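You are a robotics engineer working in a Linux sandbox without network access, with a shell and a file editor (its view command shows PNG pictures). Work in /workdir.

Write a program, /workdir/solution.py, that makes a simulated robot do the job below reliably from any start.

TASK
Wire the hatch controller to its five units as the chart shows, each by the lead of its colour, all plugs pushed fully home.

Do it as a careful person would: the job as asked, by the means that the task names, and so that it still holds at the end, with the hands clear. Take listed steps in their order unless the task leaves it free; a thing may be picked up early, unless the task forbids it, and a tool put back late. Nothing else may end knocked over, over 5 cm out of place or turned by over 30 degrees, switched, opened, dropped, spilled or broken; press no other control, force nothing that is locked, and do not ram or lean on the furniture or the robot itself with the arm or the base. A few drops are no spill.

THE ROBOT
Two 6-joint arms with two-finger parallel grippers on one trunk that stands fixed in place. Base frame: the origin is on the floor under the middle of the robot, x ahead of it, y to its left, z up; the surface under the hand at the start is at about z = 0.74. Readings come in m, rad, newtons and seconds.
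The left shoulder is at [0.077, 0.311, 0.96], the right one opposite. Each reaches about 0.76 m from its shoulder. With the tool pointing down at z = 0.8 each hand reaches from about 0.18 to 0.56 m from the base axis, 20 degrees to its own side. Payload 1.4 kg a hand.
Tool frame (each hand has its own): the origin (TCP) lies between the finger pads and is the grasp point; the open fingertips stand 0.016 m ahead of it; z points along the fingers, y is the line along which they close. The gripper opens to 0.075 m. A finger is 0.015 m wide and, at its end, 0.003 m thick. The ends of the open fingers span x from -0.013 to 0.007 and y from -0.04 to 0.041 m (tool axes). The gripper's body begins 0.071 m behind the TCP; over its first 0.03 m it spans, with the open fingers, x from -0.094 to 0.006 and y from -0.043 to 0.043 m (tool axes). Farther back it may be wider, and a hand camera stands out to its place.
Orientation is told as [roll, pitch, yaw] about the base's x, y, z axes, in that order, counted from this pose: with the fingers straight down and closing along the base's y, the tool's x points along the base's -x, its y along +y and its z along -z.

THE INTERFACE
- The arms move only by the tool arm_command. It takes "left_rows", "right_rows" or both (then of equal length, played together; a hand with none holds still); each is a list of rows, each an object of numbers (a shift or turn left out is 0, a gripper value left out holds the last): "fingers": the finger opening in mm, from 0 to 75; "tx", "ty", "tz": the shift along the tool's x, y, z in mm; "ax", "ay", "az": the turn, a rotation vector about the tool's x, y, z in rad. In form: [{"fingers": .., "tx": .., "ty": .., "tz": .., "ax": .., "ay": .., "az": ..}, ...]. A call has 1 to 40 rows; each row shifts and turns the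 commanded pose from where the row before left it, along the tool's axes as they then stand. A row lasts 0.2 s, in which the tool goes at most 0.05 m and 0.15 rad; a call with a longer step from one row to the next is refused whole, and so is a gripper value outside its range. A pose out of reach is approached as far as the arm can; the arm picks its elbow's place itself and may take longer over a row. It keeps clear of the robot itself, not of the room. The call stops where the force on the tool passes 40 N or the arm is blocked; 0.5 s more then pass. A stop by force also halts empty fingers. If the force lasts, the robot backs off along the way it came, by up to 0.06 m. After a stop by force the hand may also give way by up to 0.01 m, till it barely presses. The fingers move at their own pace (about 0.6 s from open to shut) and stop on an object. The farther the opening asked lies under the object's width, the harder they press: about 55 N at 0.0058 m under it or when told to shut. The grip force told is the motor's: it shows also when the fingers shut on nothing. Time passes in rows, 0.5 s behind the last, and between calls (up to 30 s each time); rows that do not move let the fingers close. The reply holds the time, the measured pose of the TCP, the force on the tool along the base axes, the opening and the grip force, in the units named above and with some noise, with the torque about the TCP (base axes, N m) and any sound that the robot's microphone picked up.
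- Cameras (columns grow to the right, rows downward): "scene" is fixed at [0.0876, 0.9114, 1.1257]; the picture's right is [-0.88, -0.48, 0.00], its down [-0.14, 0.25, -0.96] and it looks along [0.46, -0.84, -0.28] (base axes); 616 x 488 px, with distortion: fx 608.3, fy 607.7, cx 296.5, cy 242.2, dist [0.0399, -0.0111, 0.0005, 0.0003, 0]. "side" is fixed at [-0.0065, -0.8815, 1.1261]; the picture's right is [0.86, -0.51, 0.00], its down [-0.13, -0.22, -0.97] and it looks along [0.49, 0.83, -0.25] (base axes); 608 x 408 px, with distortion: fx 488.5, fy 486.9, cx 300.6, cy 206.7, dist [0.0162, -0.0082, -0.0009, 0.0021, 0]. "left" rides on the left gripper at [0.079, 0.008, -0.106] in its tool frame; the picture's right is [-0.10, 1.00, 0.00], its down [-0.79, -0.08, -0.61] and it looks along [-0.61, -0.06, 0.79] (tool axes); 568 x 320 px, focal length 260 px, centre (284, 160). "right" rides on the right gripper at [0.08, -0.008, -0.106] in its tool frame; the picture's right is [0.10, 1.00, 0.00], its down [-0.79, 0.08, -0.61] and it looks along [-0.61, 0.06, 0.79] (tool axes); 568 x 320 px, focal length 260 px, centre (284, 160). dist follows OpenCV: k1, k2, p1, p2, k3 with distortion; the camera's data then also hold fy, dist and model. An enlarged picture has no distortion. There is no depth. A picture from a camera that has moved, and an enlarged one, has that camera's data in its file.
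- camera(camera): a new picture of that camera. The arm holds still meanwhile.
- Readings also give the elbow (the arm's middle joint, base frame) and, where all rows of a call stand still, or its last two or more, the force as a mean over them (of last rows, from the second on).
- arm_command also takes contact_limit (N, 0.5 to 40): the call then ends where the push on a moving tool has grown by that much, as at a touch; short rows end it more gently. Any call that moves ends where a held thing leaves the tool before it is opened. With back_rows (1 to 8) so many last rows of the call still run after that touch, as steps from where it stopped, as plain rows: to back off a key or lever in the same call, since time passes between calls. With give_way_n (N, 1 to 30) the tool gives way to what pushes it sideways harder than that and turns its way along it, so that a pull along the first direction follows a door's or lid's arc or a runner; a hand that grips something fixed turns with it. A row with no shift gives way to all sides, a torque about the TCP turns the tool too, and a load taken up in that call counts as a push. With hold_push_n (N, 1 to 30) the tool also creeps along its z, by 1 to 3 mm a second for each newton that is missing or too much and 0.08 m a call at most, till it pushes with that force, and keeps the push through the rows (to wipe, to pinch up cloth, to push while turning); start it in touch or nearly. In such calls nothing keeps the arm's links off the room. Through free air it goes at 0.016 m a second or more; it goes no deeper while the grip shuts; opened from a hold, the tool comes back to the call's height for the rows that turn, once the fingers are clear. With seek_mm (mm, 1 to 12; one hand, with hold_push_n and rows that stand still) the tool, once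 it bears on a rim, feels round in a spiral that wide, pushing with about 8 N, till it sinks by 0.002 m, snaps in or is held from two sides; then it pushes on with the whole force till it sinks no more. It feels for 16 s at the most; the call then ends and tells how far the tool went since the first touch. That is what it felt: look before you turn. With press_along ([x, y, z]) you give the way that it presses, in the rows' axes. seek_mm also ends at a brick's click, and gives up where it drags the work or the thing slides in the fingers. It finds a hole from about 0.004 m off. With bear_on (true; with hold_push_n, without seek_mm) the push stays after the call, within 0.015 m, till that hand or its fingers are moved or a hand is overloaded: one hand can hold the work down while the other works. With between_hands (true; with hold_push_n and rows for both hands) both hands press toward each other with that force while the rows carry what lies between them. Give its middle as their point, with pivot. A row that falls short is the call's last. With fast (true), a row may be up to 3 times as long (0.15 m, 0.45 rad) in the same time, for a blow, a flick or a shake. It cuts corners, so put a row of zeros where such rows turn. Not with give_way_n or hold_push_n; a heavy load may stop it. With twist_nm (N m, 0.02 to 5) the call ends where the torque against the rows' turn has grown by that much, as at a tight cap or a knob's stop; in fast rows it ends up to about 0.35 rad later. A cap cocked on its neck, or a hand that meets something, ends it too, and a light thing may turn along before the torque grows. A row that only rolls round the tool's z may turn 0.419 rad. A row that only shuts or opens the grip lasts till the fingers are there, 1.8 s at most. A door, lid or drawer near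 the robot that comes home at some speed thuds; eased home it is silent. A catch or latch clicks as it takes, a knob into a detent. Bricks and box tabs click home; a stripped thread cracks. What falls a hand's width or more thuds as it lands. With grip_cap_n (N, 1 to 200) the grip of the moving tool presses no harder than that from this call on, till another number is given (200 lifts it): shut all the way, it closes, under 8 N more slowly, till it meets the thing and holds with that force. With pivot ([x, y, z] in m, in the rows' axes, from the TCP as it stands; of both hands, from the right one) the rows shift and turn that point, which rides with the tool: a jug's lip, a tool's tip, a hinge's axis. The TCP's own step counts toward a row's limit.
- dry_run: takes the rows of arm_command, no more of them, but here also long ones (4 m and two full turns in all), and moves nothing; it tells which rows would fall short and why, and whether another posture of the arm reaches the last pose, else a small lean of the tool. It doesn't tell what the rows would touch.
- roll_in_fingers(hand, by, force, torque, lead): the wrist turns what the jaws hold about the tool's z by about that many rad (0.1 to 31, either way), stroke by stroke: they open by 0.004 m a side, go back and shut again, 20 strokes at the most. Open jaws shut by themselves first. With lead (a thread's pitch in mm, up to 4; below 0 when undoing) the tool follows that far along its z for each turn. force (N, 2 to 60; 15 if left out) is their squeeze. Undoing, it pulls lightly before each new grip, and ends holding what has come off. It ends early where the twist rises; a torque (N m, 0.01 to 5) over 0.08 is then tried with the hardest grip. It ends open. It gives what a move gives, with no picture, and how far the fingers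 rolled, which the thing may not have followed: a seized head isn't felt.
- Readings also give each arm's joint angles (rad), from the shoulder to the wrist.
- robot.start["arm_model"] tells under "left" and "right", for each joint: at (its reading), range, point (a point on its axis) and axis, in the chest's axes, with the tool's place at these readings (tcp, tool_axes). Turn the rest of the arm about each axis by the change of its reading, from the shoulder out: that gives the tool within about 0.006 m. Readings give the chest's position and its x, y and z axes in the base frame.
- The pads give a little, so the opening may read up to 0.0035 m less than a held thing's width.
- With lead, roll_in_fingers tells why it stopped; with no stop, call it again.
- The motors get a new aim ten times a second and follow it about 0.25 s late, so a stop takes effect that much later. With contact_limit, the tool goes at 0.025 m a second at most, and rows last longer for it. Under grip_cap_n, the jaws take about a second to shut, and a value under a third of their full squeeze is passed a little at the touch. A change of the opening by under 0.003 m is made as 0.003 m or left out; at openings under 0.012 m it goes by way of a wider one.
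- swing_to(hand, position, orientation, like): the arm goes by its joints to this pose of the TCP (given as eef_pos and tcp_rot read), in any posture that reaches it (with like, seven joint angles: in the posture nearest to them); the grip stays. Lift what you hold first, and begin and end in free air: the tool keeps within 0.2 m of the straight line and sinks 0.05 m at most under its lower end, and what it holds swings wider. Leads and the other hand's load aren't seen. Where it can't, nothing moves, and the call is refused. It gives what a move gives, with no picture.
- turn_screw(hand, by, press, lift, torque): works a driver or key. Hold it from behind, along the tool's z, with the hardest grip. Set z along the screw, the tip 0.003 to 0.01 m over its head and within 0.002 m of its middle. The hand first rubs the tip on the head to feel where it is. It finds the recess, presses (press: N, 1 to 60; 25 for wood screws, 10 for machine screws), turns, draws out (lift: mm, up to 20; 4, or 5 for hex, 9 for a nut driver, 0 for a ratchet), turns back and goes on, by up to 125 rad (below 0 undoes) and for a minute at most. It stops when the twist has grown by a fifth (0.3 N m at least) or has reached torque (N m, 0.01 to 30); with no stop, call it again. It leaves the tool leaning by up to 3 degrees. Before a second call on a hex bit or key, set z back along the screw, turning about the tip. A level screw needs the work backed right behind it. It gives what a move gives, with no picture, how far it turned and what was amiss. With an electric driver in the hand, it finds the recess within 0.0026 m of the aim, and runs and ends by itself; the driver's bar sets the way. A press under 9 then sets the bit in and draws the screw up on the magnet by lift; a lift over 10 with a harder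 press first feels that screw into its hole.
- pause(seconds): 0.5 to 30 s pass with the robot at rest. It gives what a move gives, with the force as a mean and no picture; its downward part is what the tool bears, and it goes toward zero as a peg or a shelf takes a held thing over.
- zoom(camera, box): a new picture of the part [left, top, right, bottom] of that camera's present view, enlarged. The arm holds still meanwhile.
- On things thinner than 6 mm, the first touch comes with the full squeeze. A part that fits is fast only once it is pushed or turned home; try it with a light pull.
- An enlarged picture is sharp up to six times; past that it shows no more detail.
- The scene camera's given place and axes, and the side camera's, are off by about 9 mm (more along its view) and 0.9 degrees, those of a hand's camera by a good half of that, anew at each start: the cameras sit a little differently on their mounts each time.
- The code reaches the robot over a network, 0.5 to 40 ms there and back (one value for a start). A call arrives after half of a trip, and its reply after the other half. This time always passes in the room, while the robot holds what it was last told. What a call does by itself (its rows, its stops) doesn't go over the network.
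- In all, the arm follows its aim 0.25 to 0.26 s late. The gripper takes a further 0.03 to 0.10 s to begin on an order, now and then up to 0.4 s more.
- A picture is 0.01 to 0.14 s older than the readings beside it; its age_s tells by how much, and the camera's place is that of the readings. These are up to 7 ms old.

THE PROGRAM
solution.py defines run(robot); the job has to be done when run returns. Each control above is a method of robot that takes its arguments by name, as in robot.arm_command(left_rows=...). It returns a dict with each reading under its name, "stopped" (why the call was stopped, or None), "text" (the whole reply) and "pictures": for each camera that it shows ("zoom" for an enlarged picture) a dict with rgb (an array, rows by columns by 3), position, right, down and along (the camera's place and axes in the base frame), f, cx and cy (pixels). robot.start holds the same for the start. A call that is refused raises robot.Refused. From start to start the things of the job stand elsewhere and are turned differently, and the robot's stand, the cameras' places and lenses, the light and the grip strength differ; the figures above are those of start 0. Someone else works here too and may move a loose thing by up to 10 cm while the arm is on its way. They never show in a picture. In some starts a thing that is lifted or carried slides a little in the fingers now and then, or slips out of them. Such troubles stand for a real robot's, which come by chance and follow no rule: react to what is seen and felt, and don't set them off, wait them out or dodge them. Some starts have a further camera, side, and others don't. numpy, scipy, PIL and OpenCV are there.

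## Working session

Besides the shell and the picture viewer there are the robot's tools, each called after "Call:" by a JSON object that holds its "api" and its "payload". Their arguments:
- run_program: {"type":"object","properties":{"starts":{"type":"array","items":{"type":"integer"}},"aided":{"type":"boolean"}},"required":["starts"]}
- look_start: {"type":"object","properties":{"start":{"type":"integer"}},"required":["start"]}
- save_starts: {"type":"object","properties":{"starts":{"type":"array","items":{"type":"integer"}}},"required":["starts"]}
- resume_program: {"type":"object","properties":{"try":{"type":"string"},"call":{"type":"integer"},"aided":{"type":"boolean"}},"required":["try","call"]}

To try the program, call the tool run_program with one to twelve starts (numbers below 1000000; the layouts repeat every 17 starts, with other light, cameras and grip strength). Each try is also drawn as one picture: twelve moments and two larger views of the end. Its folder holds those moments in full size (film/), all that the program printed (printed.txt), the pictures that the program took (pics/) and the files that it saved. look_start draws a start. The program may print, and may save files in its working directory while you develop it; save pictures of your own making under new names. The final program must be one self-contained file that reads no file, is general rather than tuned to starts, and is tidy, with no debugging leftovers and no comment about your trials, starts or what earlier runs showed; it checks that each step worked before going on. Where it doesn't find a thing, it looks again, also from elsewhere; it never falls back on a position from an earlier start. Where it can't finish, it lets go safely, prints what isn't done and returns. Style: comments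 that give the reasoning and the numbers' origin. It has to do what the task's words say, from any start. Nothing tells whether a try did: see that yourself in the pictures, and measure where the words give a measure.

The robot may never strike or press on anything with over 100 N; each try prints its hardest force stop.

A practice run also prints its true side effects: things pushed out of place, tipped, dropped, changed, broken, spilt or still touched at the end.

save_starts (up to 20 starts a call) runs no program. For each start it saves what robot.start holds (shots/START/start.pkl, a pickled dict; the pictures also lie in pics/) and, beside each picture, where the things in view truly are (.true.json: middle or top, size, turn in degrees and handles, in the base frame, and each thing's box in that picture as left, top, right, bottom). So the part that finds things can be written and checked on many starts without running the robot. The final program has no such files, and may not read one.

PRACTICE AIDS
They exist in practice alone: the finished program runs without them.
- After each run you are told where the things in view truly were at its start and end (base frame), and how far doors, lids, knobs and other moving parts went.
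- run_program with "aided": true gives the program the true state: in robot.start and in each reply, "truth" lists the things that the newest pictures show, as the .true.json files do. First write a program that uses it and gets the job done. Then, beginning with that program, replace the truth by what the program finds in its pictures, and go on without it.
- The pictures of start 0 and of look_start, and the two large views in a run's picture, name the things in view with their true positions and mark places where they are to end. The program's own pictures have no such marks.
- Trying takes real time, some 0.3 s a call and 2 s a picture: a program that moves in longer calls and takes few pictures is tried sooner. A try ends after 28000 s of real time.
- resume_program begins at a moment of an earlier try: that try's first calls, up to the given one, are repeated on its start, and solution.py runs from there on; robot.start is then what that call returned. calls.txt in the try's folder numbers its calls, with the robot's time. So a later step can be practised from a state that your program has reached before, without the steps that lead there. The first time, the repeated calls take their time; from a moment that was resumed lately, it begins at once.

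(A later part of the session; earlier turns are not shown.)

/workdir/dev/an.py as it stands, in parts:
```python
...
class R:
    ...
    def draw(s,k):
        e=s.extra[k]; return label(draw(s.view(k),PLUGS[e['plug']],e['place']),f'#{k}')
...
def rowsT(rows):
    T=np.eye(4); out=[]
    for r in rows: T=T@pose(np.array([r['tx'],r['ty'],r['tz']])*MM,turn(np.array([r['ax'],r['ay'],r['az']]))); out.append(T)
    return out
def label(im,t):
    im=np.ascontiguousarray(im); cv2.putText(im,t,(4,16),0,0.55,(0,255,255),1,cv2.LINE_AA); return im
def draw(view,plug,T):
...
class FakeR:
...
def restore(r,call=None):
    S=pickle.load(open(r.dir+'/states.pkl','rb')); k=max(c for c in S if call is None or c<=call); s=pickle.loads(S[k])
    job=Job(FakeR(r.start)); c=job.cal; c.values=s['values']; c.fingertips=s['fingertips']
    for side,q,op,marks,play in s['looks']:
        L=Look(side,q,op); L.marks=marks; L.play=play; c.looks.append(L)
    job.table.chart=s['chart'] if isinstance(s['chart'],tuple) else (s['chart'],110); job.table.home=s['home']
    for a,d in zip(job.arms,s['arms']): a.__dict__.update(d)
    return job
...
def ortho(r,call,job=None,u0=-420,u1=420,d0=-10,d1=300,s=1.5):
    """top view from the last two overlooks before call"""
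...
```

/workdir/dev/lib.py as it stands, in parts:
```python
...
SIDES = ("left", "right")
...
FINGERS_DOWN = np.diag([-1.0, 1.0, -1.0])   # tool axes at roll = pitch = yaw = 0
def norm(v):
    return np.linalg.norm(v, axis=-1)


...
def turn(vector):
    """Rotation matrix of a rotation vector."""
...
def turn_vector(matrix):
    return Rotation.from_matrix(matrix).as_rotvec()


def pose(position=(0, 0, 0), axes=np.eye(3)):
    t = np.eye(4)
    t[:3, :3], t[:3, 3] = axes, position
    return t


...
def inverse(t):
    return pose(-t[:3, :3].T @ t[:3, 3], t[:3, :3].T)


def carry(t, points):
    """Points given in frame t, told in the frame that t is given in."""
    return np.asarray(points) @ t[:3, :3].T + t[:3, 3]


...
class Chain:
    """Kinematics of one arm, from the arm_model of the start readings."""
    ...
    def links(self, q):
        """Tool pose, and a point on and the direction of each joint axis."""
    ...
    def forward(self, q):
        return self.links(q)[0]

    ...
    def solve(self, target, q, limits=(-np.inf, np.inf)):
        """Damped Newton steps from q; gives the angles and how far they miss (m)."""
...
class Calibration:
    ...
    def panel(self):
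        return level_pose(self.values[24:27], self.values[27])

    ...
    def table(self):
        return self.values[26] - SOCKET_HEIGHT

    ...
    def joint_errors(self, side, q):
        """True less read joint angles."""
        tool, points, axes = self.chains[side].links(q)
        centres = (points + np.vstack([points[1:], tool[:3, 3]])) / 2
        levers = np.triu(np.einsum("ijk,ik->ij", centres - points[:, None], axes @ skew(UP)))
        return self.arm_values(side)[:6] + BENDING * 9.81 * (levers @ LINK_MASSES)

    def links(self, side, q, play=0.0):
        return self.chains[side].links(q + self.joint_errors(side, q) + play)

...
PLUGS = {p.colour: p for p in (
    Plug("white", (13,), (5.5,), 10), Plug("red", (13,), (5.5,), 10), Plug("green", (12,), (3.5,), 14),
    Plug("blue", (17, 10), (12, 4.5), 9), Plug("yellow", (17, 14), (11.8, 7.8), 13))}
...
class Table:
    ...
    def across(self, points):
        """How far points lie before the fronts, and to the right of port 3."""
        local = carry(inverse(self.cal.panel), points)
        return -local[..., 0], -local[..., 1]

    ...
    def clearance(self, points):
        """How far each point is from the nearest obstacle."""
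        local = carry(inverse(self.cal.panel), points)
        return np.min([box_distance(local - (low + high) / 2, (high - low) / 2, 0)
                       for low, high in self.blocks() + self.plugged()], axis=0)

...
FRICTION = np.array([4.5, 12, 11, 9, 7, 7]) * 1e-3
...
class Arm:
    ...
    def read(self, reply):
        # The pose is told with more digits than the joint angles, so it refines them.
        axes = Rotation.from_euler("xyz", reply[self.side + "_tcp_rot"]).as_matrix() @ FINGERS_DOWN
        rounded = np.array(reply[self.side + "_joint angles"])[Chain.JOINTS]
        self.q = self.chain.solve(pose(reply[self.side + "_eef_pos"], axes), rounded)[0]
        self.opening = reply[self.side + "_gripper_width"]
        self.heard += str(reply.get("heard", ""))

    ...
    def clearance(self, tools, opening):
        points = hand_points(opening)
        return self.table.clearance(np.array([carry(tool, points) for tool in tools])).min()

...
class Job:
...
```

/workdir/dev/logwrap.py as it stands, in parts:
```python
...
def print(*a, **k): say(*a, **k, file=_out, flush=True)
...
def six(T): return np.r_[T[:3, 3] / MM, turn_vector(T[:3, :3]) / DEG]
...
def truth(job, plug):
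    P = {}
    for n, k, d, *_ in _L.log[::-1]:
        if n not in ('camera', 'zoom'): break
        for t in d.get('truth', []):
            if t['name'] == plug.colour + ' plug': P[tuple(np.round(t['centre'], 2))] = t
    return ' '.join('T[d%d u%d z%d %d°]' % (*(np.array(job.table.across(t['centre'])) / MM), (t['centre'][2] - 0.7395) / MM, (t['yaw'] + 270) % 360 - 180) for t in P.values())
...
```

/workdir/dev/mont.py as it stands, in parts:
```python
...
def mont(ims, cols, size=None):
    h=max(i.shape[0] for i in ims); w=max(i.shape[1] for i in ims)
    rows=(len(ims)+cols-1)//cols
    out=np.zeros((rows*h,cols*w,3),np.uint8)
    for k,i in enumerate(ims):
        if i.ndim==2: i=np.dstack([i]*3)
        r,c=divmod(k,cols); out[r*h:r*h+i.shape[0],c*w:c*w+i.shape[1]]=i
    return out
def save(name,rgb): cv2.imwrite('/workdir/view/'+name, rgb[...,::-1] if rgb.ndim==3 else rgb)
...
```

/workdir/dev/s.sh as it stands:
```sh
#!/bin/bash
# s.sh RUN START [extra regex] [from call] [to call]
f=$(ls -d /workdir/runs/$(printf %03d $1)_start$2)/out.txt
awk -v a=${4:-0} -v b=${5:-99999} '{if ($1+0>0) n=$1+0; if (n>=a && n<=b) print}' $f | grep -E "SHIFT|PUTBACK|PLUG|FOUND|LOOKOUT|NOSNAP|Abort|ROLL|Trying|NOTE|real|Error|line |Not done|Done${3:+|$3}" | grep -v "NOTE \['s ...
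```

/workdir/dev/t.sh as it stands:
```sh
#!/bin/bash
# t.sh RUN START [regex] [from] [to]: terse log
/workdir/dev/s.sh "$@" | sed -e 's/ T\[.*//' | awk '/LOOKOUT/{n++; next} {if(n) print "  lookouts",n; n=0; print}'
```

View /workdir/view/a.png

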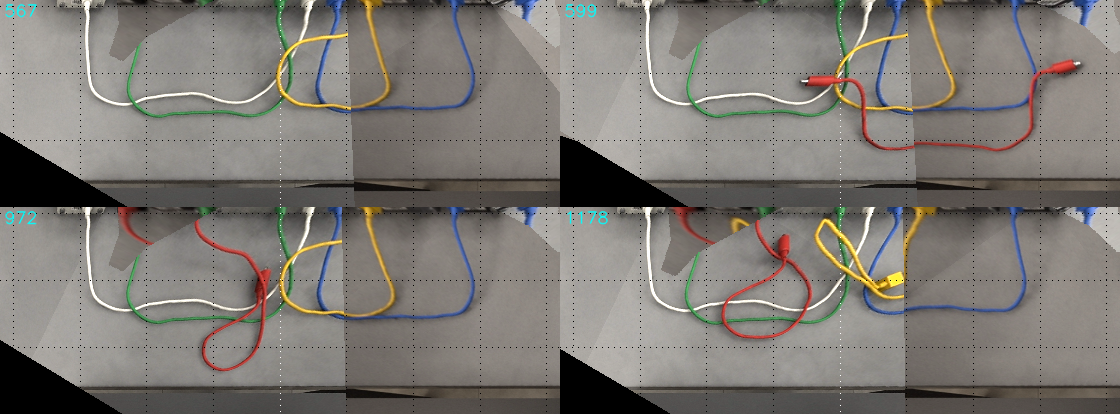

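View /workdir/view/b.png

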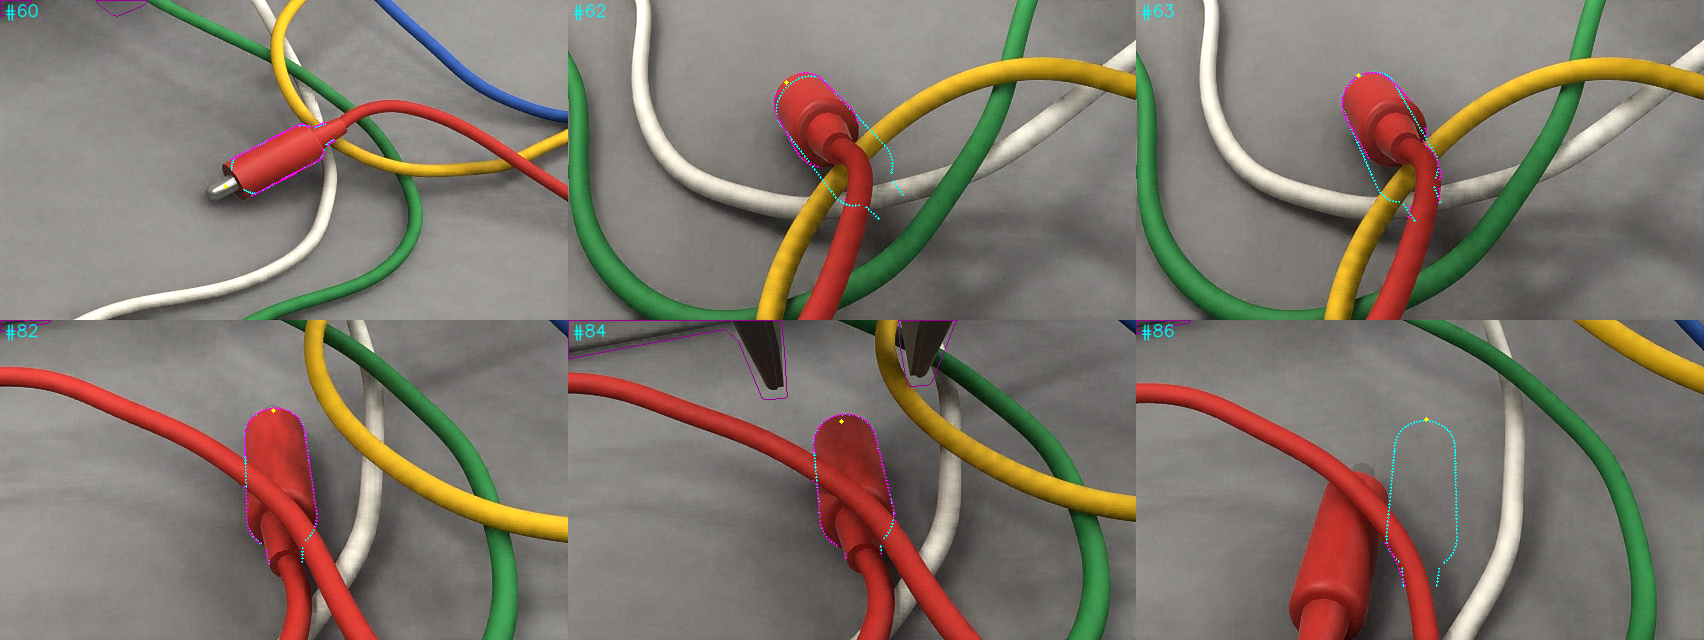

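```bash
cd /workdir; dev/py <<'EOF'
import re
ims=[]
for st in (36,38,23,25,27,62,29,30,49,34,41,43):
    r=R(22,st)
    c=[int(l.split()[0]) for l in open(r.dir+'/out.txt') if re.search('PLUG port 1|SHIFT red',l) or 'PLUG MOTOR' in l]
    L=[l for l in open(r.dir+'/out.txt') if 'FOUND red' in l]
    c=[int(l.split()[0]) for l in L if l.split(' T[')[0].count('(d')==1][0]
    ims.append(label(ortho(r,c,u0=-350,u1=400,d1=270,s=1.4),'      '+str(st)))
save('a.png',mont(ims,3))
EOF
```

```text
(no output)
```

View /workdir/view/a.png

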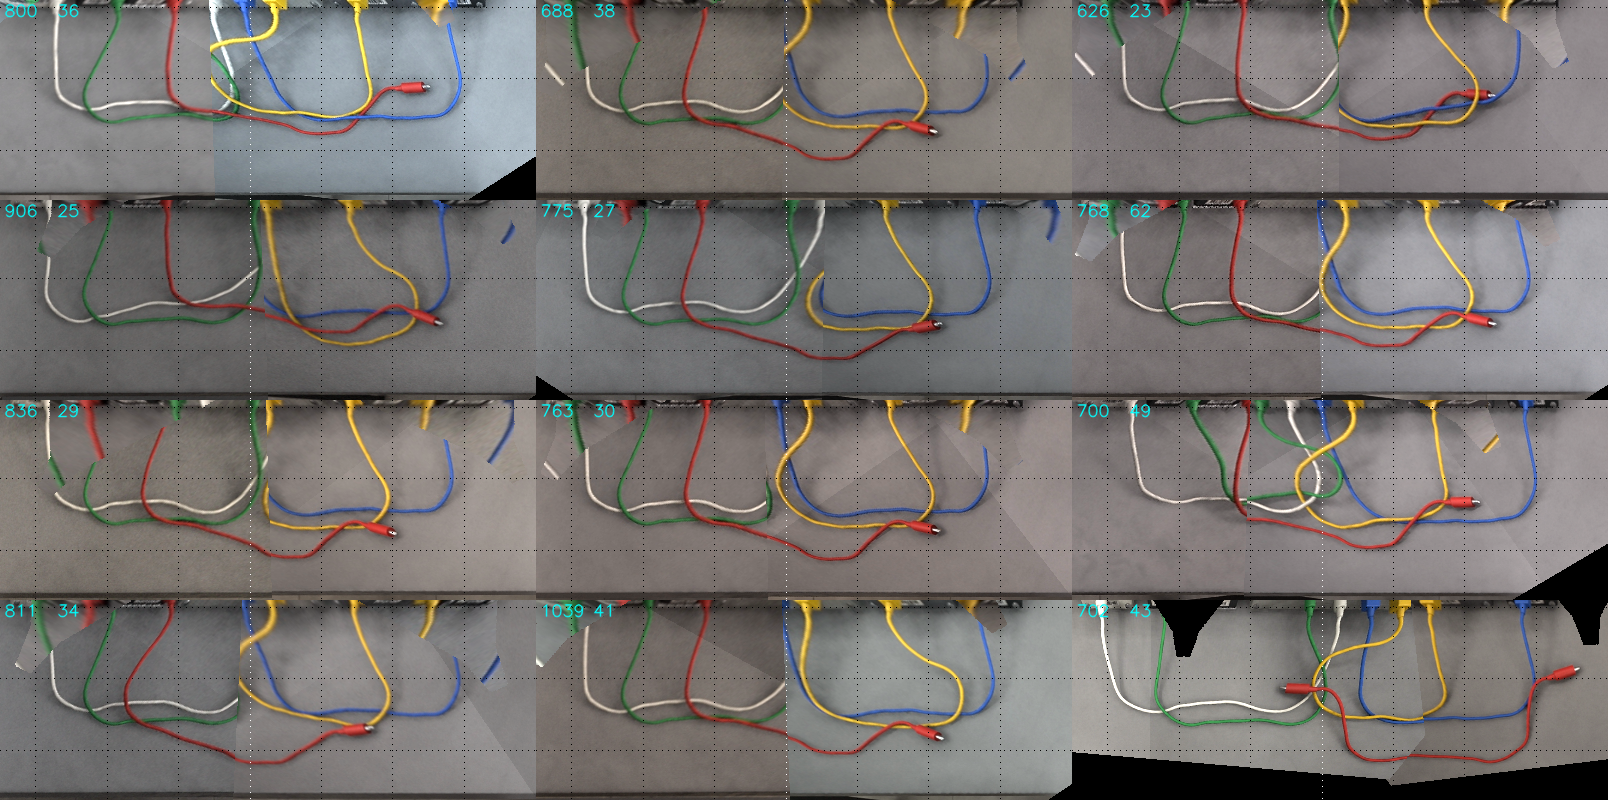

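```bash
cd /workdir; dev/py <<'EOF'
r=R(22,62)
job=restore(r,255)
for i in range(246,258):
    n,k,d,*_=r.log[i]
    if n=='arm_command':
        side=list(k)[0][:-5]
        print(i,side,len(k[side+'_rows']),d['right_eef_pos'],d['right_tcp_rot'],r.q(i,'right'),'L',d['left_eef_pos'], d['right_elbow'])
a=job.arms[1]
print(a.chain.low,a.chain.high,a.offsets, job.table.chart, job.cal.panel[:3,3])
q=r.q(253,'right')
tool,piv,ax=a.chain.links(q+job.cal.joint_errors('right',q))
print(piv, tool[:3,3])
print([job.table.across(p) for p in piv])
print(job.table.clearance(np.linspace(piv[2],piv[3],10)))
EOF
ls runs/022_start62 runs/022_start62/film; cat runs/022_start62/printed.txt | head -30
```

```text
246 right 1 [0.2536, -0.2055, 0.7574] [0.026, 0.19, 0.078] [0.34 0.52 2.24 0.56 1.5  0.26] L [0.2092, 0.4366, 1.0043] [0.201, -0.2491, 1.19]
247 right 1 [0.2536, -0.2054, 0.7574] [0.026, 0.19, 0.078] [0.34 0.52 2.24 0.56 1.5  0.26] L [0.2092, 0.4366, 1.0043] [0.202, -0.249, 1.19]
248 right 4 [0.2544, -0.2049, 0.796] [0.028, 0.183, 0.08] [0.35 0.39 2.21 0.71 1.5  0.26] L [0.2093, 0.4367, 1.0043] [0.173, -0.2591, 1.2041]
249 right 5 [0.3384, -0.198, 0.8107] [0.023, 0.195, 0.026] [0.28 0.61 1.78 0.93 1.5  0.24] L [0.2093, 0.4367, 1.0044] [0.2239, -0.2531, 1.1769]
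252 right 7 [0.3374, -0.2006, 0.7613] [0.019, 0.2, 0.019] [0.27 0.72 1.83 0.78 1.5  0.25] L [0.2093, 0.4368, 1.0044] [0.2481, -0.248, 1.1578]
253 right 1 [0.3379, -0.2006, 0.7608] [0.021, 0.197, 0.019] [0.27 0.72 1.83 0.78 1.5  0.24] L [0.2093, 0.4368, 1.0045] [0.2481, -0.248, 1.1578]
254 right 4 [0.3393, -0.201, 0.7972] [0.019, 0.201, 0.017] [0.27 0.64 1.79 0.9  1.5  0.24] L [0.2094, 0.4368, 1.0045] [0.2321, -0.253, 1.1711]
255 right 11 [0.2244, -0.4351, 1.0022] [-0.01, -0.202, 0.479] [-0.64 -0.24  1.93  1.36  1.4  -1.11] L [0.2094, 0.4369, 1.0046] [0.026, -0.2742, 1.2159]
256 right 1 [0.2242, -0.4354, 1.0031] [-0.01, -0.202, 0.477] [-0.64 -0.24  1.92  1.36  1.4  -1.11] L [0.2094, 0.4369, 1.0046] [0.0261, -0.2751, 1.2169]
[-2.58 -1.54  0.03 -1.54  0.03 -2.06] [3.02 2.06 3.05 1.54 3.11 2.06] [-0.01  0.01  0.    0.01  0.02  0.01] (np.float64(90.0), 120) [ 0.45 -0.01  0.77]
[[ 0.06 -0.3   0.92]
 [ 0.08 -0.29  0.96]
 [ 0.25 -0.25  1.16]
 [ 0.43 -0.2   0.98]
 [ 0.45 -0.2   0.9 ]
 [ 0.41 -0.21  0.88]] [ 0.33 -0.21  0.76]
[(np.float64(0.3888077798857223), np.float64(0.300318399693135)), (np.float64(0.3695655648005425), np.float64(0.29486430411131037)), (np.float64(0.1990797527741784), np.float64(0.24624292597052408)), (np.float64(0.022923358079911638), np.float64(0.19602275692555385)), (np.float64(0.0005465368590744091), np.float64(0.18965635250601182)), (np.float64(0.045249388920513944), np.float64(0.20055014378064764))]
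[0.37 0.34 0.31 0.28 0.26 0.23 0.2  0.18 0.15 0.12]
runs/022_start62:
calls.txt
extra.pkl
film
film.png
log.pkl
out.txt
pics
printed.txt
solution.py
states.pkl

runs/022_start62/film:
00_0s.png
01_26s.png
02_65s.png
03_86s.png
04_110s.png
05_159s.png
06_200s.png
07_276s.png
08_343s.png
09_433s.png
10_600s.png
11_656s.png
```

```bash
cd /workdir; dev/py <<'EOF'
out=[]
for st in (36,38,23,25,27,62,29,30,49,34,41,43):
    r=R(22,st); job=restore(r); job.table.home=set()
    for i,(n,k,d,*_) in enumerate(r.log):
        if n=='arm_command':
            side=list(k)[0][:-5]; q=r.q(i,side); tool,piv,ax=job.cal.links(side,q)
            c=job.table.clearance(piv[3:])
            out.append((c.min(),st,i,side,c*1000,np.array(job.table.across(piv[4]))*1000,piv[4][2],q[4],'leant' in d['text']))
out.sort(key=lambda a:a[0])
for o in out[:25]: print(o[1:])
print(job.arms[0].chain.links(Chain.STRAIGHT)[1]*1000, job.arms[0].chain.links(Chain.STRAIGHT)[0])
EOF
```

```text
(62, 253, 'right', array([123.12,  43.01,  74.88]), array([  0.09, 189.88]), np.float64(0.9019782586752054), np.float64(1.503), True)
(62, 252, 'right', array([123.31,  43.12,  74.78]), array([ -0.09, 189.83]), np.float64(0.9022976112823956), np.float64(1.503), True)
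(36, 146, 'right', array([106.21,  63.28,  75.11]), array([  5.01, 291.71]), np.float64(0.8743385212844808), np.float64(1.388), False)
(36, 145, 'right', array([106.4 ,  63.61,  75.13]), array([  5.06, 292.08]), np.float64(0.8743385752027718), np.float64(1.388), False)
(62, 254, 'right', array([155.7 ,  72.33,  83.15]), array([ -2.16, 190.09]), np.float64(0.9380009676802956), np.float64(1.503), True)
(36, 147, 'right', array([140.1 ,  74.65,  96.41]), array([  5.17, 291.69]), np.float64(0.9149175183371628), np.float64(1.388), False)
(25, 503, 'left', array([167.88, 115.93,  77.67]), array([ -96.69, -396.28]), np.float64(0.8992221710118259), np.float64(1.785), False)
(25, 514, 'left', array([151.46,  77.99,  96.39]), array([ 37.52, 120.19]), np.float64(0.9118828260360892), np.float64(1.391), False)
(29, 116, 'right', array([161.87,  78.52,  88.91]), array([ 19.05, 259.89]), np.float64(0.9301772810373333), np.float64(1.665), False)
(25, 504, 'left', array([168.64, 116.79,  78.69]), array([ -96.59, -397.33]), np.float64(0.8996852950545768), np.float64(1.785), False)
(29, 117, 'right', array([162.5 ,  79.06,  88.62]), array([ 18.75, 259.4 ]), np.float64(0.9313338050858107), np.float64(1.667), False)
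(29, 118, 'right', array([162.5 ,  79.06,  88.62]), array([ 18.75, 259.4 ]), np.float64(0.9313338050858107), np.float64(1.667), False)
(25, 505, 'left', array([169.11, 117.35,  79.1 ]), array([ -96.92, -397.43]), np.float64(0.90020570783123), np.float64(1.785), False)
(25, 513, 'left', array([152.8 ,  79.27,  97.61]), array([ 38.07, 121.12]), np.float64(0.9134747449713333), np.float64(1.393), False)
(25, 501, 'left', array([168.43, 118.3 ,  80.03]), array([ -99.32, -399.75]), np.float64(0.8977495151407491), np.float64(1.789), False)
(36, 142, 'right', array([150.89,  80.63,  97.72]), array([  2.62, 290.48]), np.float64(0.9282128584882051), np.float64(1.388), False)
(25, 499, 'left', array([171.21, 121.45,  83.08]), array([ -99.59, -402.01]), np.float64(0.9003974607695386), np.float64(1.787), False)
(25, 500, 'left', array([174.53, 120.15,  83.33]), array([ -94.52, -399.43]), np.float64(0.9043454922469625), np.float64(1.789), False)
(25, 502, 'left', array([175.97, 122.09,  83.87]), array([ -97.18, -398.04]), np.float64(0.9065519237776347), np.float64(1.785), False)
(62, 249, 'right', array([170.11,  86.57,  91.8 ]), array([ -0.87, 186.66]), np.float64(0.9527603025947415), np.float64(1.501), False)
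(29, 148, 'right', array([170.77,  89.98,  87.77]), array([ 32.66, 194.05]), np.float64(0.9371041169341149), np.float64(1.721), False)
(29, 149, 'right', array([171.31,  90.52,  87.99]), array([ 32.72, 194.08]), np.float64(0.937788637045149), np.float64(1.721), False)
(29, 150, 'right', array([171.5 ,  90.74,  88.28]), array([ 33.04, 193.3 ]), np.float64(0.9377886023322372), np.float64(1.719), False)
(41, 116, 'right', array([173.05,  91.47,  89.59]), array([ 33.92, 181.87]), np.float64(0.936700860526555), np.float64(1.609), False)
(41, 117, 'right', array([173.19,  91.64,  89.78]), array([ 34.16, 181.17]), np.float64(0.9367008665260068), np.float64(1.611), False)
[[  59.9   299.9   919.1 ]
 [  79.87  299.89  960.  ]
 [  79.92  299.84 1223.99]
 [ 324.96  299.86 1283.97]
 [ 398.9   299.86 1323.4 ]
 [ 434.27  299.89 1283.94]] [[-0.    0.    1.    0.57]
 [-0.    1.   -0.    0.3 ]
 [-1.   -0.   -0.    1.24]
 [ 0.    0.    0.    1.  ]]
```

```bash
cd /workdir; dev/t.sh 22 23 . 626 703 | cut -c1-160; dev/t.sh 22 41 . 602 740 | cut -c1-160
```

```text
 626 476 recognise red [ 0.38 -0.21 0.74] 0.63 0.63 65 #75
 626 476 FOUND red (d126 u222 -94°)0.63
 626 476 PLUG port 1 red left (d126 u222 -94°) F35 b16 
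 630 483 close red 0.77 68 [ 4.69 2.93 -0.15 -0.07 3.97 0.29] #76
 630 483 recognise red [ 0.38 -0.23 0.74] 0.85 0.85 58 #77
 ! the fingers get no clean hold of the red plug.
 643 489 recognise red [ 0.38 -0.21 0.74] 0.63 0.63 65 #78
 643 489 FOUND red (d124 u229 85°)1.00
 643 489 PLUG port 1 red right (d124 u229 85°) F35 b16 
 647 494 close red 0.61 60 [ 6.49 3.67 -0.9 0.13 0.22 -0.11] #79
 647 494 recognise red [ 0.38 -0.23 0.74] 0.61 0.61 60 #80
 647 494 hold F35 b16 {14: 0.36, 16: 0.34, 19: 0.31, 22: 0.28} 
 651 496 close red 0.59 51 [-0.83 -0.49 0.17 -0.08 -0.62 0.03] #81
 651 496 recognise red [ 0.38 -0.23 0.74] 0.59 0.59 51 #82
 651 496 gaps 1.00 39.00 
 656 500 close red 0.09 9 [ 0.81 4.19 0.08 0. -0.09 0.8 ] #83
 656 500 recognise red [ 0.4 -0.23 0.74] 1.00 1.00 71 #84
 656 500 recognise red [ 0.39 -0.21 0.74] 1.00 1.00 71 #85
 ! the fingers get no clean hold of the red plug.
 668 505 FOUND red (d118 u213 -100°)1.00
 668 505 SHIFT red left (d118 u213 -100°) -> (d90 u-84 -10°) 0.024 F41 b14 
 672 512 close red 1.00 108 [ 6.21 4.16 1.15 -0.08 -1.74 0.22] #86
 672 512 hold F41 b14 {5: 0.07, 9: 0.05, 14: 0.02, 19: 0.01, 23: 0.0} 
 676 514 close red 1.00 84 [-0.12 -0.01 0.29 0.05 0.03 -0.01] #87
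 676 514 gaps 39.00 9.00 
 677 516 down [0.94 2.56 1.79] 
 679 519 down [2.59 2.49 5.94] 
 681 521 down [ 0.8 -0.24 2.86] 
 683 523 width -1.70 
 698 538 recognise red [0.42 0.08 0.74] 0.99 0.99 133 #88
 703 538 FOUND red (d88 u-86 31°)0.99
 703 538 PLUG port 1 red left (d88 u-86 31°) F35 b16 
 602 404 FOUND yellow (d-209 u-352 174°)1.00 (d-204 u-292 173°)0.99 
 602 404 SHIFT yellow left (d-209 u-352 174°) -> (d105 u65 -140°) 0.336 B35 b14 
 605 410 close yellow 0.25 24 [-0.51 0.39 -1.43 0.17 -0.44 12.23] #64
 605 410 recognise yellow [0.68 0.33 0.74] 1.00 1.00 63 #65
 605 410 recognise yellow [0.66 0.33 0.74] 0.89 0.89 76 #66
 605 410 hold B35 b14 {5: 0.0, 9: 0.0, 14: 0.0, 19: 0.0, 23: 0.0} 
 608 412 close yellow 0.38 30 [-9.78 -2.48 3.31 0.62 -0.18 1.31] #67
 608 412 recognise yellow [0.67 0.33 0.73] 0.85 0.85 98 #68
 608 412 recognise yellow [0.69 0.33 0.74] 0.85 0.85 98 #69
 ! a pose is out of reach.
  lookouts 1
 628 421 recognise yellow [0.67 0.27 0.74] 1.00 1.00 35 #70
  lookouts 1
 635 425 recognise yellow [0.68 0.27 0.74] 0.98 0.98 88 #71
 637 429 FOUND yellow (d-214 u-354 -6°)1.00 (d-203 u-292 174°)0.98 
 637 429 SHIFT yellow left (d-214 u-354 -6°) -> (d105 u185 -59°) 0.018 F35 b14 
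 640 434 close yellow 0.21 30 [-1.04 3.93 -2.55 -1.1 0.11 13.24] #72
 640 434 recognise yellow [0.68 0.33 0.74] 1.00 1.00 75 #73
 640 434 recognise yellow [0.66 0.33 0.74] 0.92 0.92 90 #74
 ! the fingers get no clean hold of the yellow plug.
  lookouts 1
 659 442 recognise yellow [0.67 0.27 0.74] 1.00 1.00 45 #75
  lookouts 1
 666 446 recognise yellow [0.68 0.33 0.74] 0.99 0.99 90 #76
 667 446 recognise yellow [0.68 0.27 0.74] 0.97 0.97 88 #77
 669 450 FOUND yellow (d-203 u-352 173°)1.00 (d-203 u-292 174°)0.97 
 669 450 SHIFT yellow left (d-203 u-352 173°) -> (d90 u65 -140°) 0.353 B35 b14 skew12 
 672 456 close yellow 0.81 74 [ 5.1 1.5 -2.52 -1.35 -3.13 0.99] #78
 672 456 recognise yellow [0.67 0.33 0.73] 0.99 0.99 94 #79
 672 456 recognise yellow [0.66 0.33 0.74] 0.98 0.98 93 #80
 672 456 hold B35 b14 skew12 {5: 0.0, 9: 0.0, 14: 0.0, 19: 0.0, 23: 0.0} 
 675 458 close yellow 0.11 8 [-15.49 -8.65 0.54 -0.07 0.07 -5.88] #81
 675 458 recognise yellow [0.67 0.33 0.72] 0.39 0.39 30 #82
 675 458 recognise yellow [0.69 0.33 0.74] 1.00 1.00 54 #83
 678 460 close yellow 1.00 81 [-1.93 -0.21 0.61 0.46 0.57 -0.26] #84
 678 460 hold B35 b14 skew12 {5: 0.01, 9: 0.0, 14: 0.0, 19: 0.0, 23: 0.0} 
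 681 462 close yellow 1.00 76 [ 1.28 0.16 0.07 0.4 -0.44 0.11] #85
 681 462 gaps 39.00 39.00 
 682 464 down [ 0.15 -0.79 -0.59] 
 684 466 width -0.80 
 702 497 recognise yellow [0.31 0.25 0.74] 1.00 1.00 127 #86
 703 497 recognise yellow [ 0.38 -0.09 0.74] 0.41 1.00 95 #87
 709 497 recognise yellow [ 0.37 -0.08 0.74] 0.76 0.98 105 #88
 709 497 FOUND yellow (d156 u-258 54°)1.00 (d79 u79 79°)1.00
 709 497 PLUG SCREEN yellow right (d79 u79 79°) F35 b16 
 713 502 close yellow 0.28 38 [1.61 5.51 0.22 0.46 0.01 2.84] #89
 713 502 recognise yellow [ 0.38 -0.09 0.74] 0.72 0.72 58 #90
 ! the fingers get no clean hold of the yellow plug.
 721 508 recognise yellow [0.31 0.25 0.74] 1.00 1.00 127 #91
 722 508 recognise yellow [ 0.38 -0.09 0.74] 0.45 1.00 95 #92
 727 508 FOUND yellow (d156 u-258 54°)1.00 (d82 u62 -99°)1.00
 727 508 PLUG SCREEN yellow right (d82 u62 -99°) F35 b16 skew36 
 731 514 close yellow 1.00 122 [ 7.51 1.61 -5.44 0.4 14.93 -1.3 ] #93
 731 514 hold F35 b16 skew36 {14: 0.0, 16: 0.0, 19: 0.0, 22: 0.0} 
 735 516 close yellow 1.00 130 [-0.71 -0.02 0.09 0.05 0.05 0.08] #94
 735 516 gaps 39.00 39.00 
 736 518 down [ 1.1 -0.09 -0.15] 
 738 520 width -1.10 
```

```bash
cd /workdir; dev/py <<'EOF'
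r=R(22,41); s=R(22,23)
save('a.png',mont([r.draw(k) for k in (65,66,68,73,79,83,87,88,93)]+[s.draw(k) for k in (76,77,80)],3))
EOF
```

```text
(no output)
```

View /workdir/view/a.png

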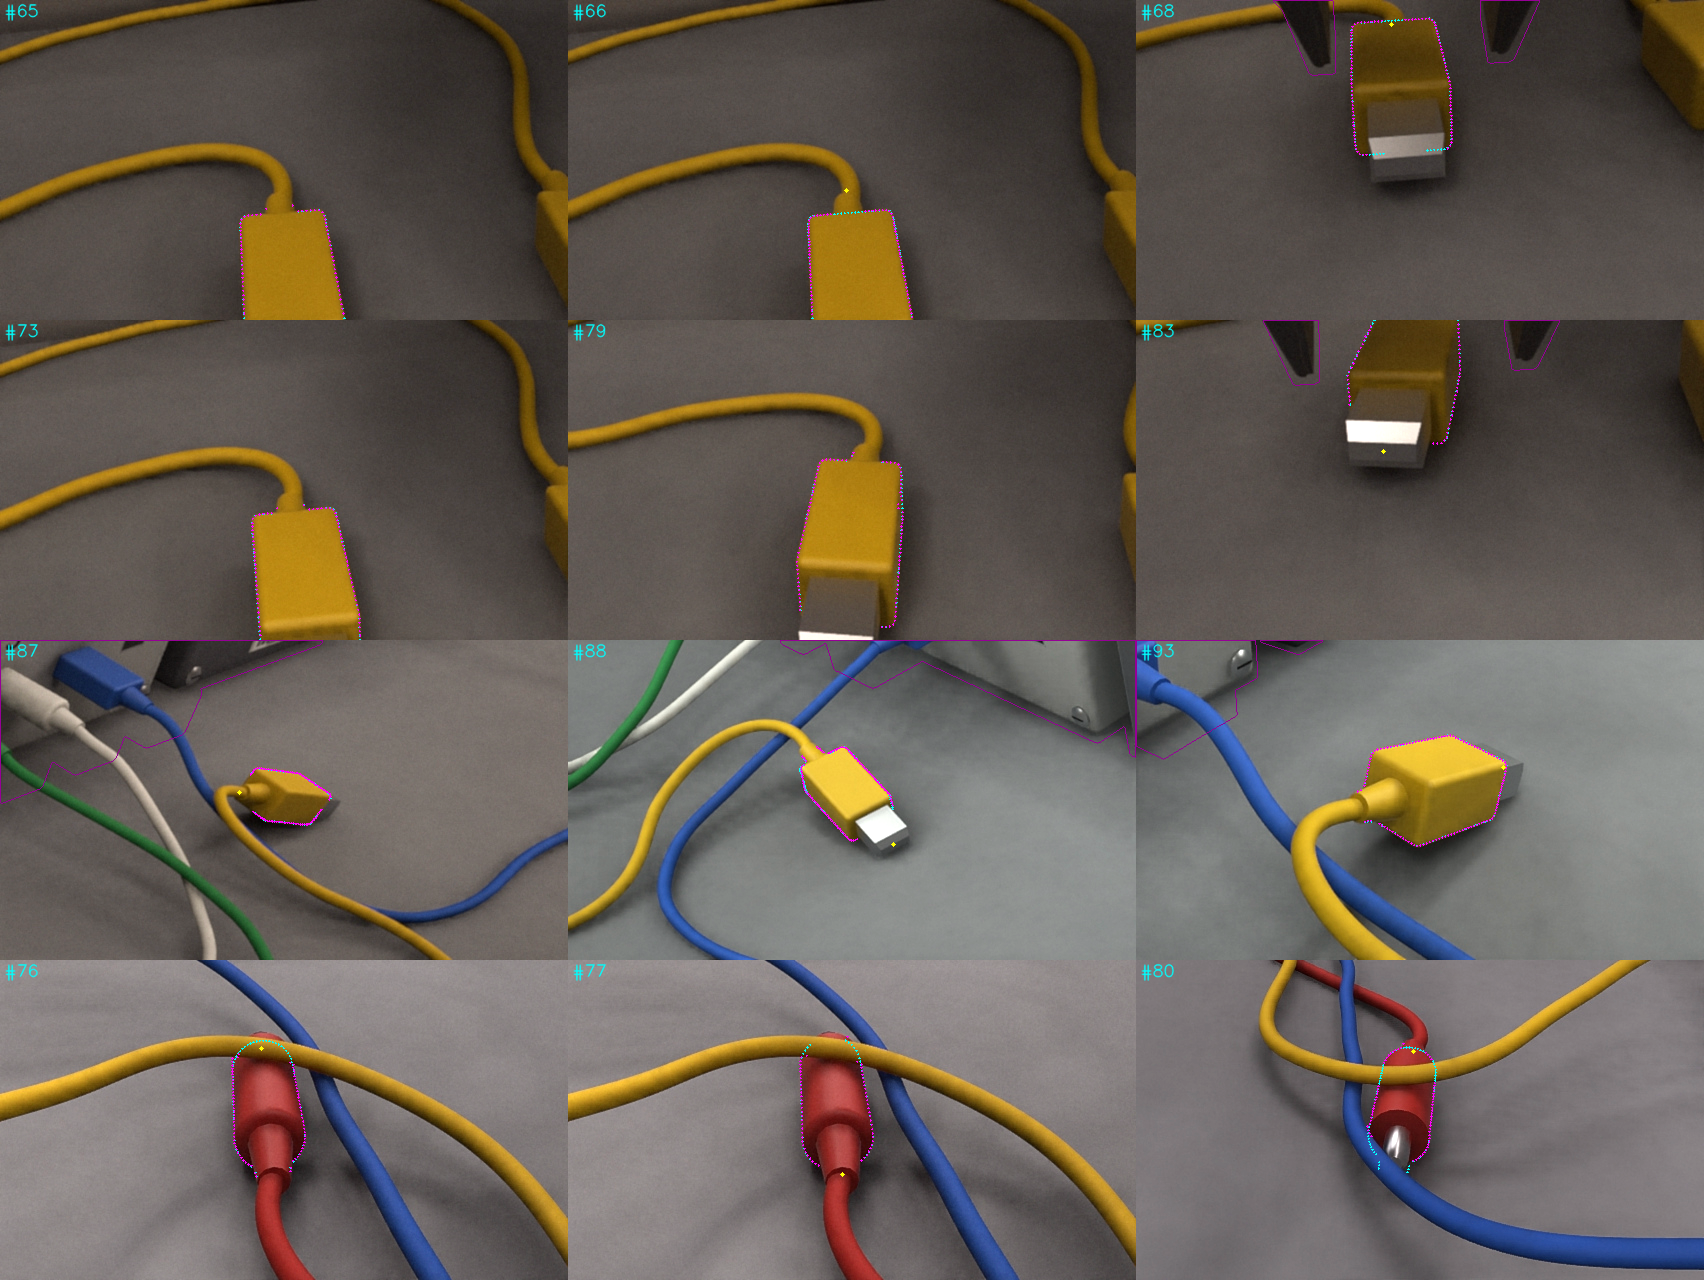

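```bash
cd /workdir; dev/py <<'EOF'
r=R(22,41); job=restore(r,669)
for i in range(669,683):
    n,k,d,*_=r.log[i]
    if n=='arm_command': print(i,n,len(list(k.values())[0]),d['left_eef_pos'],d['left_tcp_rot'],r.q(i,'left'),d['left_wrist_force'],d['time_s'])
    else:
        p=list(d['pictures'].values())[0]; print(i,n,p['position'],np.array(p['along']),p.get('age_s'),[ (t[0]*1000,t[1]) for t in r.truth(i,'yellow')], list(d))
for k in (76,78,79,81,83,84,85):
    e=r.extra[k]; print(k,e['call'],carry(e['place'],PLUGS['yellow'].middle)*1000,e['camera'][:3,3]*1000,e['camera'][:3,2])
print(job.cal.table)
EOF
```

```text
669 arm_command 16 [0.6545, 0.3499, 0.7985] [-0.016, -0.508, 0.176] [-0.08  1.21  0.69  0.73  1.6   0.08] [-8.0, 0.4, 0.3] 455.8
670 camera [0.53 0.34 0.85] [ 0.91  0.09 -0.39] 0.04 [(array([664., 353., 747.]), 175), (array([659., 293., 747.]), 175)] ['stopped', 'text', 'taken', 'truth', 'pictures']
671 zoom [0.54 0.34 0.86] [ 0.92  0.09 -0.37] 0.053 [(array([664., 353., 747.]), 175), (array([659., 293., 747.]), 175)] ['stopped', 'text', '3.00 times; it has an f, cx and cy of its own', 'truth', 'pictures']
672 arm_command 4 [0.6524, 0.3474, 0.7623] [-0.028, -0.522, 0.185] [-0.08  1.21  0.84  0.57  1.59  0.09] [0.7, 0.7, 2.0] 457.8
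673 camera [0.53 0.34 0.82] [ 0.92  0.09 -0.38] 0.026 [(array([664., 353., 747.]), 175), (array([659., 293., 747.]), 175)] ['stopped', 'text', 'taken', 'truth', 'pictures']
674 zoom [0.53 0.34 0.82] [ 0.92  0.09 -0.38] 0.039 [(array([664., 353., 747.]), 175), (array([659., 293., 747.]), 175)] ['stopped', 'text', '3.00 times; it has an f, cx and cy of its own', 'truth', 'pictures']
675 arm_command 4 [0.6603, 0.3511, 0.7883] [-0.033, -0.532, 0.183] [-0.09  1.22  0.72  0.67  1.59  0.08] [1.3, -0.2, -1.8] 460.0
676 camera [0.54 0.34 0.84] [ 0.92  0.09 -0.37] 0.049 [(array([664., 353., 747.]), 175), (array([659., 293., 747.]), 175)] ['stopped', 'text', 'taken', 'truth', 'pictures']
677 zoom [0.54 0.34 0.84] [ 0.93  0.09 -0.37] 0.052 [(array([664., 353., 747.]), 175), (array([659., 293., 747.]), 175)] ['stopped', 'text', '3.00 times; it has an f, cx and cy of its own', 'truth', 'pictures']
678 arm_command 3 [0.6646, 0.3528, 0.7732] [-0.036, -0.557, 0.181] [-0.09  1.23  0.76  0.58  1.58  0.08] [-6.8, -1.6, 1.8] 461.6
679 camera [0.54 0.34 0.82] [ 0.93  0.08 -0.35] 0.035 [(array([664., 353., 747.]), 175), (array([659., 293., 747.]), 175)] ['stopped', 'text', 'taken', 'truth', 'pictures']
680 zoom [0.54 0.34 0.82] [ 0.93  0.08 -0.35] 0.038 [(array([664., 353., 747.]), 175), (array([659., 293., 747.]), 175)] ['stopped', 'text', '3.00 times; it has an f, cx and cy of its own', 'truth', 'pictures']
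681 arm_command 7 [0.664, 0.3535, 0.7484] [-0.037, -0.553, 0.185] [-0.09  1.27  0.78  0.53  1.58  0.08] [-6.7, -1.2, 2.2] 463.9
682 arm_command 1 [0.6643, 0.3529, 0.7488] [-0.037, -0.555, 0.183] [-0.09  1.27  0.78  0.53  1.58  0.08] [-0.5, -0.4, 1.1] 464.6
76 665 [678.19 329.15 740.06] [ 209.36  119.64 1056.19] [ 0.59 -0.17 -0.79]
78 671 [667.3  329.73 724.37] [553.12 326.2  841.19] [ 0.94  0.03 -0.34]
79 671 [669.   329.88 722.35] [553.12 326.2  841.19] [ 0.94  0.03 -0.34]
81 674 [685.18 335.2  722.2 ] [549.69 323.95 803.54] [ 0.94  0.03 -0.33]
83 674 [682.41 331.39 736.38] [549.69 323.95 803.54] [ 0.94  0.03 -0.33]
84 677 [684.36 331.3  737.11] [557.65 325.64 828.3 ] [ 0.95  0.02 -0.32]
85 680 [683.07 331.33 737.08] [560.62 327.54 810.58] [ 0.96  0.02 -0.29]
0.7334306042616145
```

```bash
cd /workdir; dev/py <<'EOF'
out=[]
for st in (36,38,23,25,27,62,29,30,49,34,41,43):
    r=R(22,st); job=restore(r)
    last=None
    for i,(n,k,d,*_) in enumerate(r.log):
        if 'left_eef_pos' in d: last=i
        elif last is not None and i-last<=2:
            p=list(d['pictures'].values())[0]; c=k['camera']
            cam=pose(p['position'],turn(turn_vector(np.column_stack([p["right"], p["down"], p["along"]]))))
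            e=six(inverse(r.T(last,c))@cam@inverse(job.cal.given_mounts[c]))
            out.append((norm(e[:3]),norm(e[3:]),st,i,i-last,c,r.log[last][2][c+'_eef_pos']))
print(p['position'],p['along'])
a=np.array([o[:2] for o in out]); print(np.percentile(a,[50,75,90,95,99,99.7],axis=0).T,len(a))
out.sort(key=lambda o:-o[0])
for o in out[:40]: print('%.1f %.2f'%o[:2],*o[2:])
EOF
```

```text
[ 0.28 -0.15  1.  ] [ 0.86  0.06 -0.51]
[[0.46 0.68 1.11 1.38 2.19 2.88]
 [0.07 0.09 0.11 0.13 0.17 0.2 ]] 3627
10.3 1.39 41 671 2 left [0.6545, 0.3499, 0.7985]
9.0 1.21 41 639 2 left [0.6614, 0.3521, 0.8093]
4.0 0.56 41 604 2 left [0.6625, 0.3513, 0.8134]
3.0 0.03 27 516 2 right [0.3045, 0.2839, 0.8206]
3.0 0.03 27 515 1 right [0.3045, 0.2839, 0.8206]
3.0 0.16 36 666 1 right [0.2874, 0.1972, 0.8013]
3.0 0.16 36 667 2 right [0.2874, 0.1972, 0.8013]
2.9 0.06 43 1307 1 right [0.3526, 0.012, 0.8075]
2.9 0.06 43 1308 2 right [0.3526, 0.012, 0.8075]
2.9 0.26 30 330 2 right [0.3837, 0.2428, 0.8258]
2.9 0.14 36 664 2 right [0.2905, 0.1904, 0.822]
2.9 0.12 30 634 2 right [0.3065, 0.095, 0.7958]
2.9 0.12 30 633 1 right [0.3065, 0.095, 0.7958]
2.9 0.15 36 663 1 right [0.2905, 0.1904, 0.822]
2.8 0.15 30 624 1 right [0.3207, 0.0956, 0.7947]
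2.8 0.15 30 625 2 right [0.3207, 0.0956, 0.7947]
2.8 0.17 30 629 1 right [0.3058, 0.0963, 0.8178]
2.8 0.17 30 630 2 right [0.3058, 0.0963, 0.8178]
2.8 0.15 30 621 2 right [0.3286, 0.0926, 0.8194]
2.7 0.15 30 620 1 right [0.3286, 0.0926, 0.8194]
2.7 0.12 25 544 2 right [0.3444, -0.1787, 0.8101]
2.6 0.11 25 543 1 right [0.3444, -0.1787, 0.8101]
2.6 0.15 36 753 1 right [0.3286, -0.0619, 0.7931]
2.6 0.15 36 754 2 right [0.3286, -0.0619, 0.7931]
2.5 0.09 23 649 2 right [0.3763, -0.2285, 0.7761]
2.5 0.10 36 749 1 right [0.3356, -0.0748, 0.8151]
2.5 0.10 36 750 2 right [0.3356, -0.0748, 0.8151]
2.5 0.18 30 329 1 right [0.3837, 0.2428, 0.8258]
2.4 0.08 41 729 2 right [0.3653, -0.048, 0.8162]
2.4 0.08 41 728 1 right [0.3653, -0.048, 0.8162]
2.3 0.12 23 484 1 right [0.334, 0.1136, 0.8088]
2.2 0.13 23 494 2 right [0.317, 0.1096, 0.8046]
2.2 0.10 23 648 1 right [0.3763, -0.2285, 0.7761]
2.2 0.06 41 732 1 right [0.3641, -0.0629, 0.7882]
2.2 0.06 41 733 2 right [0.3641, -0.0629, 0.7882]
2.2 0.12 23 485 2 right [0.334, 0.1136, 0.8088]
2.2 0.10 23 493 1 right [0.317, 0.1096, 0.8046]
2.2 0.10 23 489 2 right [0.3349, 0.1144, 0.7834]
2.2 0.04 34 736 2 right [0.412, -0.0195, 0.8167]
2.1 0.04 34 735 1 right [0.412, -0.0195, 0.8167]
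```

```bash
cd /workdir; dev/py <<'EOF'
out=[]
for st in (36,38,23,25,27,62,29,30,49,34,41,43):
    r=R(22,st); job=Job(FakeR(r.start)); A={a.side:a for a in job.arms}
    cmd={c:A[c].chain.forward(A[c].q) for c in SIDES}
    for i,(n,k,d,*_) in enumerate(r.log):
        if n=='swing_to':
            c=k['hand']; cmd[c]=pose(k['position'],Rotation.from_euler('xyz',k['orientation']).as_matrix()@FINGERS_DOWN)
        if n=='arm_command':
            c=list(k)[0][:-5]; Ts=[cmd[c]@T for T in rowsT(k[c+'_rows'])]; cmd[c]=Ts[-1]; A[c].read(d); q=A[c].q
            aim=A[c].chain.solve(cmd[c],q)[0]
            if i+1<len(r.log) and r.log[i+1][0] in('camera','zoom') and len(Ts)>2 and not (abs(d[c+'_eef_pos'][2]-0.785)<0.02 and 0.4<d[c+'_eef_pos'][0]<0.51 and A[c].opening<0.018):
                a2=A[c].chain.solve(Ts[-3],aim)[0]
                out.append((np.abs((aim-q)/FRICTION).max(),st,i,c,(aim-q)/FRICTION,(aim-a2),d[c+'_eef_pos'],len(Ts)))
print(np.percentile([o[0] for o in out],[50,90,99]),len(out))
out.sort(key=lambda o:-o[0])
for o in out[:15]+[o for o in out if o[1]==41 and o[2] in (602,637,669,672)]: print('%.1f'%o[0],*o[1:])
EOF
```

```text
[1.54 2.22 3.64] 943
9.4 43 1022 left [-4.37  0.78  1.22  1.62  9.4  -2.44] [-0.    0.03  0.01 -0.06  0.03 -0.01] [0.3949, 0.172, 0.7829] 3
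5.9 43 579 right [-1.08  3.5  -5.95  3.62  0.42  1.41] [-0.02  0.07 -0.1   0.03  0.    0.02] [0.33, 0.1419, 0.814] 8
5.5 43 992 left [-0.05 -0.46  0.38  3.95  5.55 -0.06] [ 0.   -0.05 -0.02  0.08  0.    0.  ] [0.3387, 0.1534, 0.8071] 5
4.9 43 1005 left [-0.75 -0.46  0.54  4.88  2.96 -0.94] [ 0.   -0.05 -0.02  0.08  0.   -0.  ] [0.3336, 0.1584, 0.8039] 5
4.6 38 562 right [ 1.2   2.88 -4.61  2.76 -1.2   0.23] [ 0.01  0.15 -0.23  0.08 -0.01  0.  ] [0.5821, -0.4259, 0.8122] 14
4.1 43 239 left [ 1.17 -1.34  4.07 -2.79  1.16  1.22] [ 0.01  0.11 -0.16  0.02  0.01  0.02] [0.4018, -0.1589, 0.8107] 20
3.9 43 1009 left [-1.05  0.83  1.12  3.3   3.93  0.22] [-0.    0.04 -0.   -0.03  0.01  0.02] [0.3348, 0.1612, 0.7749] 4
3.8 43 849 right [ 1.36  2.25 -3.78  2.45  0.79  0.98] [ 0.02  0.11 -0.15  0.04  0.01  0.05] [0.4468, -0.4125, 0.9534] 9
3.8 29 722 right [ 0.67  1.67 -3.77  2.9   1.11  1.05] [ 0.02  0.16 -0.25  0.1   0.01  0.08] [0.5408, -0.3779, 0.8071] 12
3.7 43 996 left [-1.99  1.32  2.    3.68  3.06 -1.73] [-0.    0.04  0.03 -0.08 -0.   -0.01] [0.337, 0.1601, 0.7775] 4
3.6 25 906 left [ 0.52  2.56 -3.58  2.16 -1.62 -0.64] [ 0.01  0.15 -0.26  0.12 -0.03 -0.05] [0.2986, -0.192, 0.8149] 21
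3.5 36 57 right [-3.51  0.83 -1.54  1.34 -2.22 -2.54] [-0.07  0.02 -0.08  0.11 -0.   -0.11] [0.2376, -0.4471, 1.0008] 10
3.4 43 987 left [-2.37  1.3   2.21  3.39  2.32 -2.4 ] [-0.02  0.01  0.03 -0.04 -0.03 -0.05] [0.342, 0.1482, 0.7841] 5
3.2 43 796 right [ 3.22 -0.15 -0.18 -0.07  0.55  2.48] [ 0.1  -0.01  0.01 -0.   -0.    0.04] [0.2746, -0.2969, 0.9615] 8
3.2 43 702 left [ 0.26 -0.51  3.19 -2.75 -1.62 -1.58] [ 0.01  0.15 -0.25  0.09 -0.03 -0.02] [0.3577, -0.2272, 0.8068] 22
1.8 41 669 left [ 0.86  1.19  0.75 -1.78 -0.57  1.28] [ 0.01  0.14 -0.22  0.05 -0.01  0.04] [0.6545, 0.3499, 0.7985] 16
1.6 41 672 left [ 0.71  1.15  1.59 -1.36 -1.11  0.34] [ 0.    0.01  0.04 -0.05 -0.    0.  ] [0.6524, 0.3474, 0.7623] 4
1.6 41 637 left [ 0.69  1.58  0.34 -0.93 -1.41  1.05] [ 0.01  0.14 -0.22  0.05 -0.01  0.03] [0.6614, 0.3521, 0.8093] 16
1.2 41 602 left [ 1.09  1.22  1.15 -1.07 -0.96  0.87] [ 0.01  0.14 -0.22  0.05 -0.01  0.03] [0.6625, 0.3513, 0.8134] 16
```

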